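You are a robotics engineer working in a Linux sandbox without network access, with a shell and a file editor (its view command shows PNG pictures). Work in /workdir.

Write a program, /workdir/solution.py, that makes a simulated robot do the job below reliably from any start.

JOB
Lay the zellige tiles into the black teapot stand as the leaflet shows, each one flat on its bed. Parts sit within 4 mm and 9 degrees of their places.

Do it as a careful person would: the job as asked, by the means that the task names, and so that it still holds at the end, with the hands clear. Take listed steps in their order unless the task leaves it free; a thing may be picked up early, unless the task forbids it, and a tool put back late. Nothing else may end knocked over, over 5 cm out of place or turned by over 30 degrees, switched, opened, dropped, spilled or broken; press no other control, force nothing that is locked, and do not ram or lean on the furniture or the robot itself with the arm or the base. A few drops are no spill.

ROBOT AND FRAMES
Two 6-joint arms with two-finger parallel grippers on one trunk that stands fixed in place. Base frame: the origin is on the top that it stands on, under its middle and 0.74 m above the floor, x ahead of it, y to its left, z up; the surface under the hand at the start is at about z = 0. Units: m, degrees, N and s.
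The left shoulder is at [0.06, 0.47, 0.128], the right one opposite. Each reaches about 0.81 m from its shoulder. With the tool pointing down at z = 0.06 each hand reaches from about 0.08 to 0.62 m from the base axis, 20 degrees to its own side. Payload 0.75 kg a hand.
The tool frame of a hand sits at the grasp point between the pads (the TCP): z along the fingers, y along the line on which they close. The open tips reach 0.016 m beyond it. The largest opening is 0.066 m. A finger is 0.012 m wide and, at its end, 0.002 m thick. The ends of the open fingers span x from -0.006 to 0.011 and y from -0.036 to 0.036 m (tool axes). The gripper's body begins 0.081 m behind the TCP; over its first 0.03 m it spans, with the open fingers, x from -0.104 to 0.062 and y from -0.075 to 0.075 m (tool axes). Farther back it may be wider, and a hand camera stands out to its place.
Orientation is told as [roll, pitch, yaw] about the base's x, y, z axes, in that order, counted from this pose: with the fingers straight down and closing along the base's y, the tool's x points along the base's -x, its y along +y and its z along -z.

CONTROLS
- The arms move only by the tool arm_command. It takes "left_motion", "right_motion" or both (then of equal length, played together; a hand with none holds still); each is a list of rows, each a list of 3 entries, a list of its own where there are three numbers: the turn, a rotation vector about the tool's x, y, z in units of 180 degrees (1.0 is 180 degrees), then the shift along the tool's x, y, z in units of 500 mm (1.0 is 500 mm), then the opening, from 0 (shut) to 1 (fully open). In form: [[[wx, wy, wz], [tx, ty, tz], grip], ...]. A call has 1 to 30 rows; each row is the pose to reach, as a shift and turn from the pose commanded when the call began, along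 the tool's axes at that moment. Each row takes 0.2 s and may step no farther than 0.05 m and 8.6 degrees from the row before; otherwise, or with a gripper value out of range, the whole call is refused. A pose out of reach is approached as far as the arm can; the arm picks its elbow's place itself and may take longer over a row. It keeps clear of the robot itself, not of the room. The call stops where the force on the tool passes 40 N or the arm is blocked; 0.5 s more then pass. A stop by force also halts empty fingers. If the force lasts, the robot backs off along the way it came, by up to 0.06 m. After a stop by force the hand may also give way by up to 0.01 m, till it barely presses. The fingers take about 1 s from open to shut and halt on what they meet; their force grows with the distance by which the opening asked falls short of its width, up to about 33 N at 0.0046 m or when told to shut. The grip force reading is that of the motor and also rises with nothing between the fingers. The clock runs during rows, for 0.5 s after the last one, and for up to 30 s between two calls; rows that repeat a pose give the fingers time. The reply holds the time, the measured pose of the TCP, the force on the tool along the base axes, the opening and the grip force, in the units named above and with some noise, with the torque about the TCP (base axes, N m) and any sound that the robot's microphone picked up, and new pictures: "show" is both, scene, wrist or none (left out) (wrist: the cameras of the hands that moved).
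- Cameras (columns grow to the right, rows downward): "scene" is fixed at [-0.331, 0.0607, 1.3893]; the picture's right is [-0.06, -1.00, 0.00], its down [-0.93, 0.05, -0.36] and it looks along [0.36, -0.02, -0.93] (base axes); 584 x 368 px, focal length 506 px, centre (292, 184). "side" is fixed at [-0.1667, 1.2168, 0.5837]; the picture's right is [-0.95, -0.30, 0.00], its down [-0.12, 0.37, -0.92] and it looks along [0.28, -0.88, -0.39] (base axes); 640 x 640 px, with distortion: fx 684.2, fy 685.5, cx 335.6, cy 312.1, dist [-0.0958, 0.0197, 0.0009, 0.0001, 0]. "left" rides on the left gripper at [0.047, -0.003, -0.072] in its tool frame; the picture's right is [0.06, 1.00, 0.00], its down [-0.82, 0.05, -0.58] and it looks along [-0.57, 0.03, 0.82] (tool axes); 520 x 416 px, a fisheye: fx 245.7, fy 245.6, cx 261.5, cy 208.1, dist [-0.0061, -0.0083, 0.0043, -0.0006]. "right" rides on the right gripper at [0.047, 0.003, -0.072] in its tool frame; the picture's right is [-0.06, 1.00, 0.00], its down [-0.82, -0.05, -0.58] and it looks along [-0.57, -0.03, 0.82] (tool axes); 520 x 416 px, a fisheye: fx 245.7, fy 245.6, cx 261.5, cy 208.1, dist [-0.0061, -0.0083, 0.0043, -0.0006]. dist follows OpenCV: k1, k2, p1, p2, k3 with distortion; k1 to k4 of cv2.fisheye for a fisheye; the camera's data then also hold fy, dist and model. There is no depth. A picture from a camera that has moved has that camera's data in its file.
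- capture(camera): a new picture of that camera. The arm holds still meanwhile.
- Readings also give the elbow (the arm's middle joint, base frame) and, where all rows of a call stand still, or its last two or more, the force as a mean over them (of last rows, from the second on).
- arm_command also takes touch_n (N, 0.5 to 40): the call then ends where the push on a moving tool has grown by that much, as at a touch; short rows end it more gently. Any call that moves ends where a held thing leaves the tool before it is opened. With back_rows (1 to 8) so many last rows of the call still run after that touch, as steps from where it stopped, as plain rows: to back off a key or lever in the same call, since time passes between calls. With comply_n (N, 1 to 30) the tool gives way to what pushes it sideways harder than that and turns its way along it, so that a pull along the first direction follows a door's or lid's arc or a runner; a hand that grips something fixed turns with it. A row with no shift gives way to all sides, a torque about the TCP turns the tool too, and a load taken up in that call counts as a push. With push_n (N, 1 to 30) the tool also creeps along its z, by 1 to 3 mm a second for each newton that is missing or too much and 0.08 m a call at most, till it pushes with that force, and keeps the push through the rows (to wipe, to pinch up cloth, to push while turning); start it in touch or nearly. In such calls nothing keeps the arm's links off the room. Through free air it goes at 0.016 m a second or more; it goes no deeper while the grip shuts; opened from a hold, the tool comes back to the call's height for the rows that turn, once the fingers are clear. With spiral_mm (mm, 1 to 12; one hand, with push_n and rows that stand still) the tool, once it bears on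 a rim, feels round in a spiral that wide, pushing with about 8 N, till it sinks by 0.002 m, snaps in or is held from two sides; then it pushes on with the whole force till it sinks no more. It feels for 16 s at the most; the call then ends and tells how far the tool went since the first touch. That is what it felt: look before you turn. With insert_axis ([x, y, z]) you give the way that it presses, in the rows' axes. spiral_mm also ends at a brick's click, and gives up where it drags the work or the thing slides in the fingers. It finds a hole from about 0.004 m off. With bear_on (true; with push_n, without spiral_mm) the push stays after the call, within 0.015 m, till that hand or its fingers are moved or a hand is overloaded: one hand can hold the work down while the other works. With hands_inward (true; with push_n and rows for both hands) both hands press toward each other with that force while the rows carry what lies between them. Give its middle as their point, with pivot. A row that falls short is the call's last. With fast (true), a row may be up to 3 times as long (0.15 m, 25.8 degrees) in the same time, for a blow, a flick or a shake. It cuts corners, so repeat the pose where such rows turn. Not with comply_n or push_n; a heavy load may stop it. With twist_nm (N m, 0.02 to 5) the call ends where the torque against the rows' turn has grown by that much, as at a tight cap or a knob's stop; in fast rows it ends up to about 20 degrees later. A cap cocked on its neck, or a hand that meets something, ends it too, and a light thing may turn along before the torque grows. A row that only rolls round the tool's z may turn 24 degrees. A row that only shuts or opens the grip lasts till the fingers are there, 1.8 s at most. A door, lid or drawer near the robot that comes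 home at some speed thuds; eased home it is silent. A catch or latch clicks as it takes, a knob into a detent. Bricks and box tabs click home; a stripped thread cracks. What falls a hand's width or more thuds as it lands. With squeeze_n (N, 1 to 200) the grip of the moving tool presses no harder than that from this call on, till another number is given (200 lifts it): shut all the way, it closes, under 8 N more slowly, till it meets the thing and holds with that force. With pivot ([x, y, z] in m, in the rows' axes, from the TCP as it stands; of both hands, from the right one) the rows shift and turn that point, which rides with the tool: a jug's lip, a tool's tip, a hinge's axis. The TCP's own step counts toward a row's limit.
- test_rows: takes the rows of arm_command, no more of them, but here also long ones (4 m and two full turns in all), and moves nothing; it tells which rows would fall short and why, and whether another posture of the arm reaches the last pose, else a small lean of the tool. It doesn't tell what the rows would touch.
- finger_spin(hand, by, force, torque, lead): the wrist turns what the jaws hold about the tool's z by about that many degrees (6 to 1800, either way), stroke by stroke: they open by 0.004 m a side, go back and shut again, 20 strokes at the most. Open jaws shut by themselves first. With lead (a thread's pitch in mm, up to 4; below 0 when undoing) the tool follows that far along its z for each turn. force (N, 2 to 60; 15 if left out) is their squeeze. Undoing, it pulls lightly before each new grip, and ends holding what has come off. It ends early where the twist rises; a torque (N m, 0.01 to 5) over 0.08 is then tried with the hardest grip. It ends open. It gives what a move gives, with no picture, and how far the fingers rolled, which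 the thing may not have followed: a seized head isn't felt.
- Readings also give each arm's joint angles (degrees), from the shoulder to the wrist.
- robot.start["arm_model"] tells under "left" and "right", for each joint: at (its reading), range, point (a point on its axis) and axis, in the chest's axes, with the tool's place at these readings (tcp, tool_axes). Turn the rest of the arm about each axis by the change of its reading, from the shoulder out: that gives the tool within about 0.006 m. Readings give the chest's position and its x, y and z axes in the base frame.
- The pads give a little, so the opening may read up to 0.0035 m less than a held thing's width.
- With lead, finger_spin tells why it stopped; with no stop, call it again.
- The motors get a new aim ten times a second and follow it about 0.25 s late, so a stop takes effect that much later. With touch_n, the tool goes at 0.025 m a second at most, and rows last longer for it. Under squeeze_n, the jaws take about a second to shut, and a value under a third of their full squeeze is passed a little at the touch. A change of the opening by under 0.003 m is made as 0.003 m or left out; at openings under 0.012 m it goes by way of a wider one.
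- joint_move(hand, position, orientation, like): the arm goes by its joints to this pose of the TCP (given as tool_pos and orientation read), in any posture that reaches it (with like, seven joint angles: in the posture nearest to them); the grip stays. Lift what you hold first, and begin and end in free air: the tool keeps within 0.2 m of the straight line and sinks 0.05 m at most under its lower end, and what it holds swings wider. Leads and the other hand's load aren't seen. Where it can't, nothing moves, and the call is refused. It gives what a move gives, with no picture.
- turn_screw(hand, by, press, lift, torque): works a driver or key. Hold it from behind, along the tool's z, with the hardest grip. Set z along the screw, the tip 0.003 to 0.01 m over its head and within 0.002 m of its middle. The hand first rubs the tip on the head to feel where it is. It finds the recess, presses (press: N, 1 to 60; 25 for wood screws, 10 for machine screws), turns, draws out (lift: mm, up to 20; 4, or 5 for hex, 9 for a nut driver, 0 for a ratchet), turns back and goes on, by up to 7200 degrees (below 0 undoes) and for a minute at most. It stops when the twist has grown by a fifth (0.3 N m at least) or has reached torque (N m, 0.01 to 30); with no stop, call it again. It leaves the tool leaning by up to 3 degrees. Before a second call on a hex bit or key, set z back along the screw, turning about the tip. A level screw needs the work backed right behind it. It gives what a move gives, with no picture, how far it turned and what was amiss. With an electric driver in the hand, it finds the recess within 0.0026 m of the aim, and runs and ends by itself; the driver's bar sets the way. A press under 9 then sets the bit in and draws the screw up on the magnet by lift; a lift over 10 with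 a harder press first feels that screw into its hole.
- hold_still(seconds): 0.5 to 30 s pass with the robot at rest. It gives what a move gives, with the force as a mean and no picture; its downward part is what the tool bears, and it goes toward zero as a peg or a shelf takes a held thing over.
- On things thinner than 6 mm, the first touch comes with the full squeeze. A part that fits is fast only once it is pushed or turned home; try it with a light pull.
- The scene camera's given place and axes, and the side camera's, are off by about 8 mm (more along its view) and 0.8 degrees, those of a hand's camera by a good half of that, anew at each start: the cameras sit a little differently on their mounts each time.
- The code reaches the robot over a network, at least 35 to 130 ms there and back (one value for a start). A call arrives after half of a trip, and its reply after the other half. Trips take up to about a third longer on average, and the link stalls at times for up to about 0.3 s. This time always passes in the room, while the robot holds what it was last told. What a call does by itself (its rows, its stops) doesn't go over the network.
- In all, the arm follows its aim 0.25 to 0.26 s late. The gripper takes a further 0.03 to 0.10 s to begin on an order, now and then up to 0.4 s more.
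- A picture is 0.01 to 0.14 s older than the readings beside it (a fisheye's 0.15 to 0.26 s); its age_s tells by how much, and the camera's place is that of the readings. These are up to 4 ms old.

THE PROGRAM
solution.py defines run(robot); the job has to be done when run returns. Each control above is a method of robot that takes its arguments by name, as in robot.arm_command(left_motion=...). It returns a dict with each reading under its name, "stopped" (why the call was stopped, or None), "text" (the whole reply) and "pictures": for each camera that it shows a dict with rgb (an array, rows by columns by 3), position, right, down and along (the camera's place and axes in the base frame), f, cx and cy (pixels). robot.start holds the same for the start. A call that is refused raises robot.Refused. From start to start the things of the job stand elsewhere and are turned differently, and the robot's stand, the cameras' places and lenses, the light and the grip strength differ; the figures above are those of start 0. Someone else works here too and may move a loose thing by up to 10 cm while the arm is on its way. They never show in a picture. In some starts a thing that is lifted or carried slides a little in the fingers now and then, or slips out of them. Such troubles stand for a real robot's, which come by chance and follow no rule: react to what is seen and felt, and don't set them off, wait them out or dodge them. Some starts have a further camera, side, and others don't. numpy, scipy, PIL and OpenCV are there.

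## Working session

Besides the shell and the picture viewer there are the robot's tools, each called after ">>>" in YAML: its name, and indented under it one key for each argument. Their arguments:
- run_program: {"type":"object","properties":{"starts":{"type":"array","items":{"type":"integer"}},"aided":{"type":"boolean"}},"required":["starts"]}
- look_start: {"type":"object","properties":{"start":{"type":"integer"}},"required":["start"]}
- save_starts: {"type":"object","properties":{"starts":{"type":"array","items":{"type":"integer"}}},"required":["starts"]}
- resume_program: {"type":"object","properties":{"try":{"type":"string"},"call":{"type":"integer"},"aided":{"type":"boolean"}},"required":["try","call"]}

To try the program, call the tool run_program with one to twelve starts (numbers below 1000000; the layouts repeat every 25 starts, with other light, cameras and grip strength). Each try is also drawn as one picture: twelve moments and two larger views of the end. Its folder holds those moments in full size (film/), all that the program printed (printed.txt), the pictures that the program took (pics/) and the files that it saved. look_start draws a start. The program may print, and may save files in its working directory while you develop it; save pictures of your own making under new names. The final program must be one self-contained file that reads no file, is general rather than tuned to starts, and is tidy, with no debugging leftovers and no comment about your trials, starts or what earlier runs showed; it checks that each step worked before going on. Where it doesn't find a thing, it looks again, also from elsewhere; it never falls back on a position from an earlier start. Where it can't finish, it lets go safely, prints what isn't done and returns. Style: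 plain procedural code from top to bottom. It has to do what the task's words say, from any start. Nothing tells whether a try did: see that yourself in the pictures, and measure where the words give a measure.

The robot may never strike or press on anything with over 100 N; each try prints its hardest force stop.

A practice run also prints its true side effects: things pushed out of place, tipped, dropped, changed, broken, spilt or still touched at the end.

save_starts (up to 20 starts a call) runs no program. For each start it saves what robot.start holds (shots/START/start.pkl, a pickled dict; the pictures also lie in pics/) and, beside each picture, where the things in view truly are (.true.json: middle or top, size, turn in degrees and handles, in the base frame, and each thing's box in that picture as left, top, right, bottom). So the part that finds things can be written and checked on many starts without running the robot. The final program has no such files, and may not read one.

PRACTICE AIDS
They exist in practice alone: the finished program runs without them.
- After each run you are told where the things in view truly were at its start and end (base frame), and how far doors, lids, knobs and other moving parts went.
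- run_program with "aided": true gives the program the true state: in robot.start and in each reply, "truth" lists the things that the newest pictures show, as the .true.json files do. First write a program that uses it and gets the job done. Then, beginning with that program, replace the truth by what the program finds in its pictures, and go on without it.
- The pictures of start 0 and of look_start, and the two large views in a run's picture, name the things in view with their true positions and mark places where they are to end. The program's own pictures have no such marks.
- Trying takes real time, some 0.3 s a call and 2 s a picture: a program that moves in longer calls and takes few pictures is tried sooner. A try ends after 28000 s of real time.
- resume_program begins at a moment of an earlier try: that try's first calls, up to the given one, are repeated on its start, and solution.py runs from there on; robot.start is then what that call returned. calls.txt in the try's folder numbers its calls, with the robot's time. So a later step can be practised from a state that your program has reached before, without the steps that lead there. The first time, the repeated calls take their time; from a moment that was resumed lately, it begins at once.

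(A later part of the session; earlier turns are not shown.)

View /workdir/dev/v.png

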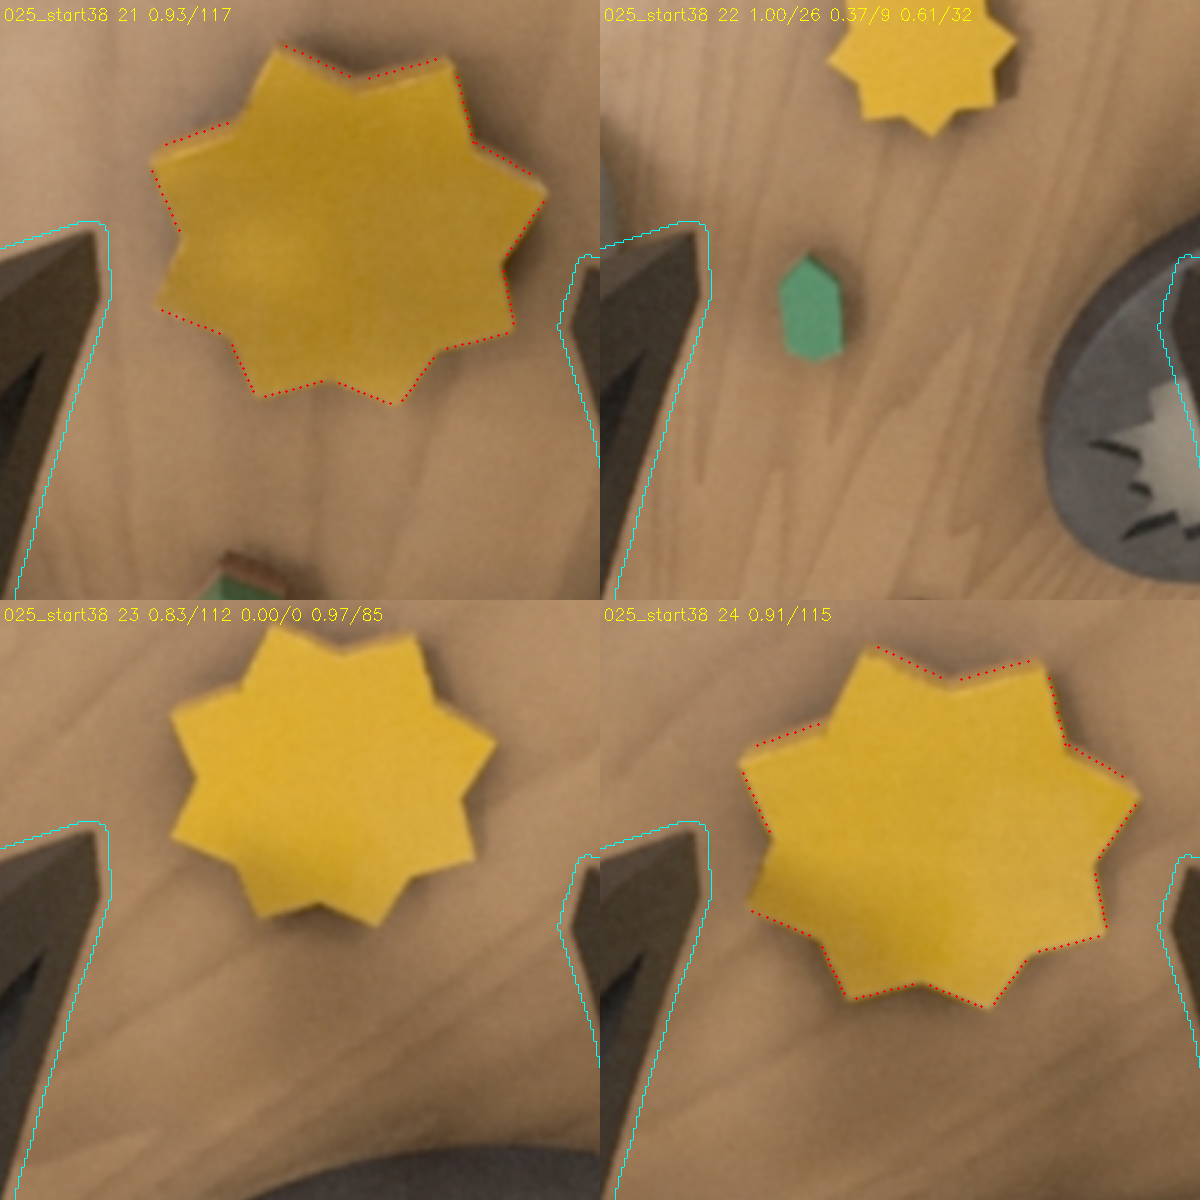

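```bash
cd /workdir/dev; for f in ../runs/0[12]*/log.txt; do awk -v f=$f '/^PLAN star/{p=1;pl=$0} /^PLAN (blue|green|white)/{p=0} p&&/^ take True/{o=$NF; n++; printf "%s ", o} p&&/left the tool/&&/STOP/{printf "SLIP "} END{}' $f; done | fold -w 200; echo; grep -n -B8 "no clear way" ../runs/025_start3[38]/log.txt | grep -v NOTE | cut -c1-200; grep -n -A8 "no clear way" ../runs/025_start3[38]/log.txt | cut -c1-200
```

```text
50.5 51.5 50.8 50.8 49.9 51.5 51.1 51.3 50.3 50.5 SLIP 51.5 50.2 51.2 50.8 51.0 51.3 SLIP 50.7 50.2 50.8 50.5 SLIP 50.4 49.8 50.4 50.2 49.8 50.5 50.2 SLIP 50.5 51.3 51.0 51.3 50.2 50.5 50.3 50.3 50.7 
50.5 SLIP 50.5 51.0 50.5 51.0 50.8 50.5 50.8 50.3 51.0 50.0 50.7 50.3 SLIP 50.0 50.5 50.5 50.2 50.7 50.3 50.5 50.2 50.2 51.1 50.5 
../runs/025_start33/log.txt-242-   stand d [ 0.1  0.3  0.3 -0.2  0.2 -0.1] 0.66 635
../runs/025_start33/log.txt-243- SEATED 1 True green 68 [ 0.7  0.1  0.4  0.   0.1 -0.1] 0.73 61 p(0.2,0.2,1d,z25,t0)
../runs/025_start33/log.txt-244-PLAN green right cost 6.0 [ 198.6 -564.2   15.6] yaw -113 w 22 pitch 0 lean 0 direct True room 1
../runs/025_start33/log.txt:250:PRINT call 380 the right arm has no clear way
--
../runs/025_start38/log.txt-902-   stand d [-0.1 -0.3 -0.1 -0.1  0.  -0.1] 0.46 365
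../runs/025_start38/log.txt-903- SEATED 1 True white 0 [-1.2  2.3 -0.6  0.   0.3  1.4] 0.88 78 d(-0.6,1.1,0d,z25,t0)
../runs/025_start38/log.txt-904-PLAN white right cost 12.7 [  72.6 -343.9   16.1] yaw 153 w 20 pitch 10 lean 0 direct True room -4
../runs/025_start38/log.txt:910:PRINT call 1255 the right arm has no clear way
../runs/025_start33/log.txt:250:PRINT call 380 the right arm has no clear way
../runs/025_start33/log.txt-251-RECOVER
../runs/025_start33/log.txt-252-PLAN green right cost 6.0 [ 198.6 -564.2   15.6] yaw -113 w 22 pitch 0 lean 0 direct True room 1
../runs/025_start33/log.txt-253-  pic 75 call 386 t=581 right tips [ 200.8 -563.5   49.5] open 36.9
../runs/025_start33/log.txt-254-  NOTE call 387 right hand would fall short row 1, 2, 3, 4, 5, 6 (row 1: the arm would meet the robot's body; short by 0.007 m and 0.0 degrees; no clear posture reaches
../runs/025_start33/log.txt-255- take False  36.9
../runs/025_start33/log.txt-256-PLAN green right cost 11.5 [ 198.2 -564.8   14.6] yaw -113 w 44 pitch 10 lean 0 direct False room 16
../runs/025_start33/log.txt-257-  pic 76 call 391 t=587 right tips [ 199.4 -564.9   49.2] open 59.8
../runs/025_start33/log.txt-258-    settle z 23.3 True 1 [-1.3 -0.9 -1.1 -0.1  0.1  0. ] F [2.3, 0.5, 2.5]
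--
../runs/025_start38/log.txt:910:PRINT call 1255 the right arm has no clear way
../runs/025_start38/log.txt-911-RECOVER
../runs/025_start38/log.txt-912-PLAN white right cost 16.3 [  72.6 -343.9   16.1] yaw 153 w 20 pitch 32 lean 0 direct False room 4
../runs/025_start38/log.txt-913-  pic 258 call 1261 t=1969 right tips [  74.8 -344.    51.3] open 34.6
../runs/025_start38/log.txt-914-    settle z 24.1 True 1 [ 1.6 -1.2 -0.4 -0.5 -0.4 -0.6] F [0.1, 1.0, 2.7]
../runs/025_start38/log.txt-915-  pic 259 call 1264 t=1972 right tips [  71.  -342.4   24.6] open 34.4
../runs/025_start38/log.txt-916-    settle z 20.0 True 1 [0.1 0.2 0.6 0.2 0.  0.3] F [-0.7, 0.4, 1.8]
../runs/025_start38/log.txt-917-    settle z 10.0 True 1 [ 0.6 -1.2  0.3  0.2 -0.3 -0. ] F [-0.1, 0.5, 3.4]
../runs/025_start38/log.txt-918- take True [ 1.   0.  -0.7  0.   0.  -0. ] 18.4
```

```bash
cd /workdir/dev; cat slides.py; python slides.py 2>&1 | tail -50 | cut -c1-150
```

```text
import glob,re,sys
for d in sorted(sum((glob.glob('/workdir/runs/'+p) for p in sys.argv[1:]),[])):
    try: L=open(d+'/log.txt').read().split('\n')
    except: continue
    kind=None;n=0;o=[];t=0
    for l in L:
        if l.startswith('PLAN'): kind=l.split()[1]
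        m=re.search(r't=(\d+)',l)
        if m: t=m.group(1)
        if l.startswith(' take True') or l.startswith('FETCH'): n+=1
        if 'held d' in l:
            v=[float(x) for x in re.search(r'\[(.*?)\]',l).group(1).split()]
            if abs(v[2])>1.2: o.append(f'{kind}#{n}@{t}:{v[2]:+.1f}')
        if 'STOP' in l and 'left the tool' in l: o.append(f'OUT {kind}#{n}@{t}')
    print(d[14:],n,' '.join(o))
```

```bash
cd /workdir/dev; python slides.py '01*' '02*' | cut -c1-170 | awk 'NF>2'; python slides.py '01*' '02*' | awk '{s+=$2} END{print s, NR}'
```

```text
019_start0 19 blue#2@168:+1.9 green#7@394:+3.3 white#11@555:+4.8 white#15@746:-1.8 white#16@778:+2.6 white#17@872:+2.5 white#18@996:+3.6
019_start12 20 blue#4@296:+2.8 green#7@421:+1.9 green#11@583:+3.2 white#14@710:+3.4 white#15@753:+2.4
019_start2 17 blue#4@277:+5.3 white#11@568:+6.1
019_start5 21 blue#3@254:+4.0 blue#3@263:-4.3 white#17@835:-2.3
019_start7 18 blue#4@319:-4.8 blue#4@338:+4.6 blue#6@421:+2.6 green#7@466:+3.1 white#13@714:-1.6 white#15@801:+3.9 white#17@900:-1.8
020_start1 18 blue#4@259:+1.5 blue#4@266:-1.5 green#7@424:+1.5 white#18@898:-1.5 white#18@902:+1.5
020_start10 21 star#1@138:-1.5 green#12@588:+1.5 green#12@595:-1.5 white#20@914:-1.5
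020_start11 17 blue#2@183:+1.5 green#7@411:+1.5 green#7@416:-1.5 white#14@716:-1.5 white#17@844:-1.5
020_start13 1 OUT star#1@125
020_start14 18 white#18@965:-1.5 white#18@968:+1.5
020_start15 20 blue#3@269:-1.5 white#13@709:-1.5 white#13@713:+1.5
020_start16 20 blue#2@214:-1.5 blue#2@223:+1.5
020_start3 18 blue#2@195:+3.0 green#10@542:+1.5 green#10@551:-1.5 white#14@707:-1.5 white#15@745:-1.5 white#16@795:-1.5 white#17@827:-1.5 white#17@831:+1.5
020_start4 20 green#8@413:-1.5 white#14@646:-1.5 white#15@695:-1.5
020_start6 19 OUT star#0@138 star#1@170:+1.5 green#7@446:+1.5 green#8@485:+3.0 white#17@880:+1.5 white#17@883:-1.5 white#19@948:-1.5
020_start8 10 blue#4@278:+1.5 green#10@649:+4.4
020_start9 17 blue#2@286:+1.5 blue#2@290:-1.5 blue#3@323:+1.5 white#13@746:-1.5 white#17@905:+1.5 white#17@914:-1.5
021_start26 1 OUT star#1@133
021_start38 18 blue#2@194:+1.5 blue#2@198:-1.5 green#10@561:+1.5
023_start26 17 blue#2@178:+1.5 green#9@524:+3.0
023_start30 18 OUT star#0@171 blue#5@362:-1.6 green#9@552:-1.5 green#9@560:+1.5
023_start31 12 blue#2@201:+1.5 blue#2@203:-1.5 green#7@401:+1.5 green#7@405:-1.5 green#9@491:+1.3 green#9@496:-1.3
023_start34 18 blue#6@398:+3.0 green#7@439:+1.5 green#7@443:-1.5 green#7@447:+1.5 green#8@484:+3.0 green#11@613:+1.5 green#11@618:-1.5 green#11@620:+1.5
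024_start13 10 OUT star#9@661
024_start52 12 OUT star#10@824
025_start30 34 star#4@341:-1.5 blue#9@597:-1.7 blue#9@600:+1.8 white#24@1435:-1.5 white#27@1624:-1.5 white#27@1628:+1.5
025_start33 24 blue#4@291:+1.5 green#7@426:+1.5 green#7@430:-1.5
025_start38 34 white#24@1492:-1.5 white#28@1753:-1.5
025_start43 38 star#1@185:-1.5 white#17@995:-1.5 white#19@1078:-1.5 white#22@1193:-1.5
025_start56 27 blue#6@400:+1.5 green#10@588:+3.0 white#20@1127:+3.0 white#20@1135:-1.5
025_start59 40 blue#7@526:+1.5 blue#7@530:-1.5 white#19@1076:-1.5 white#32@1928:-1.5 white#32@1947:+1.5 blue#37@2348:+1.5
660 48
```

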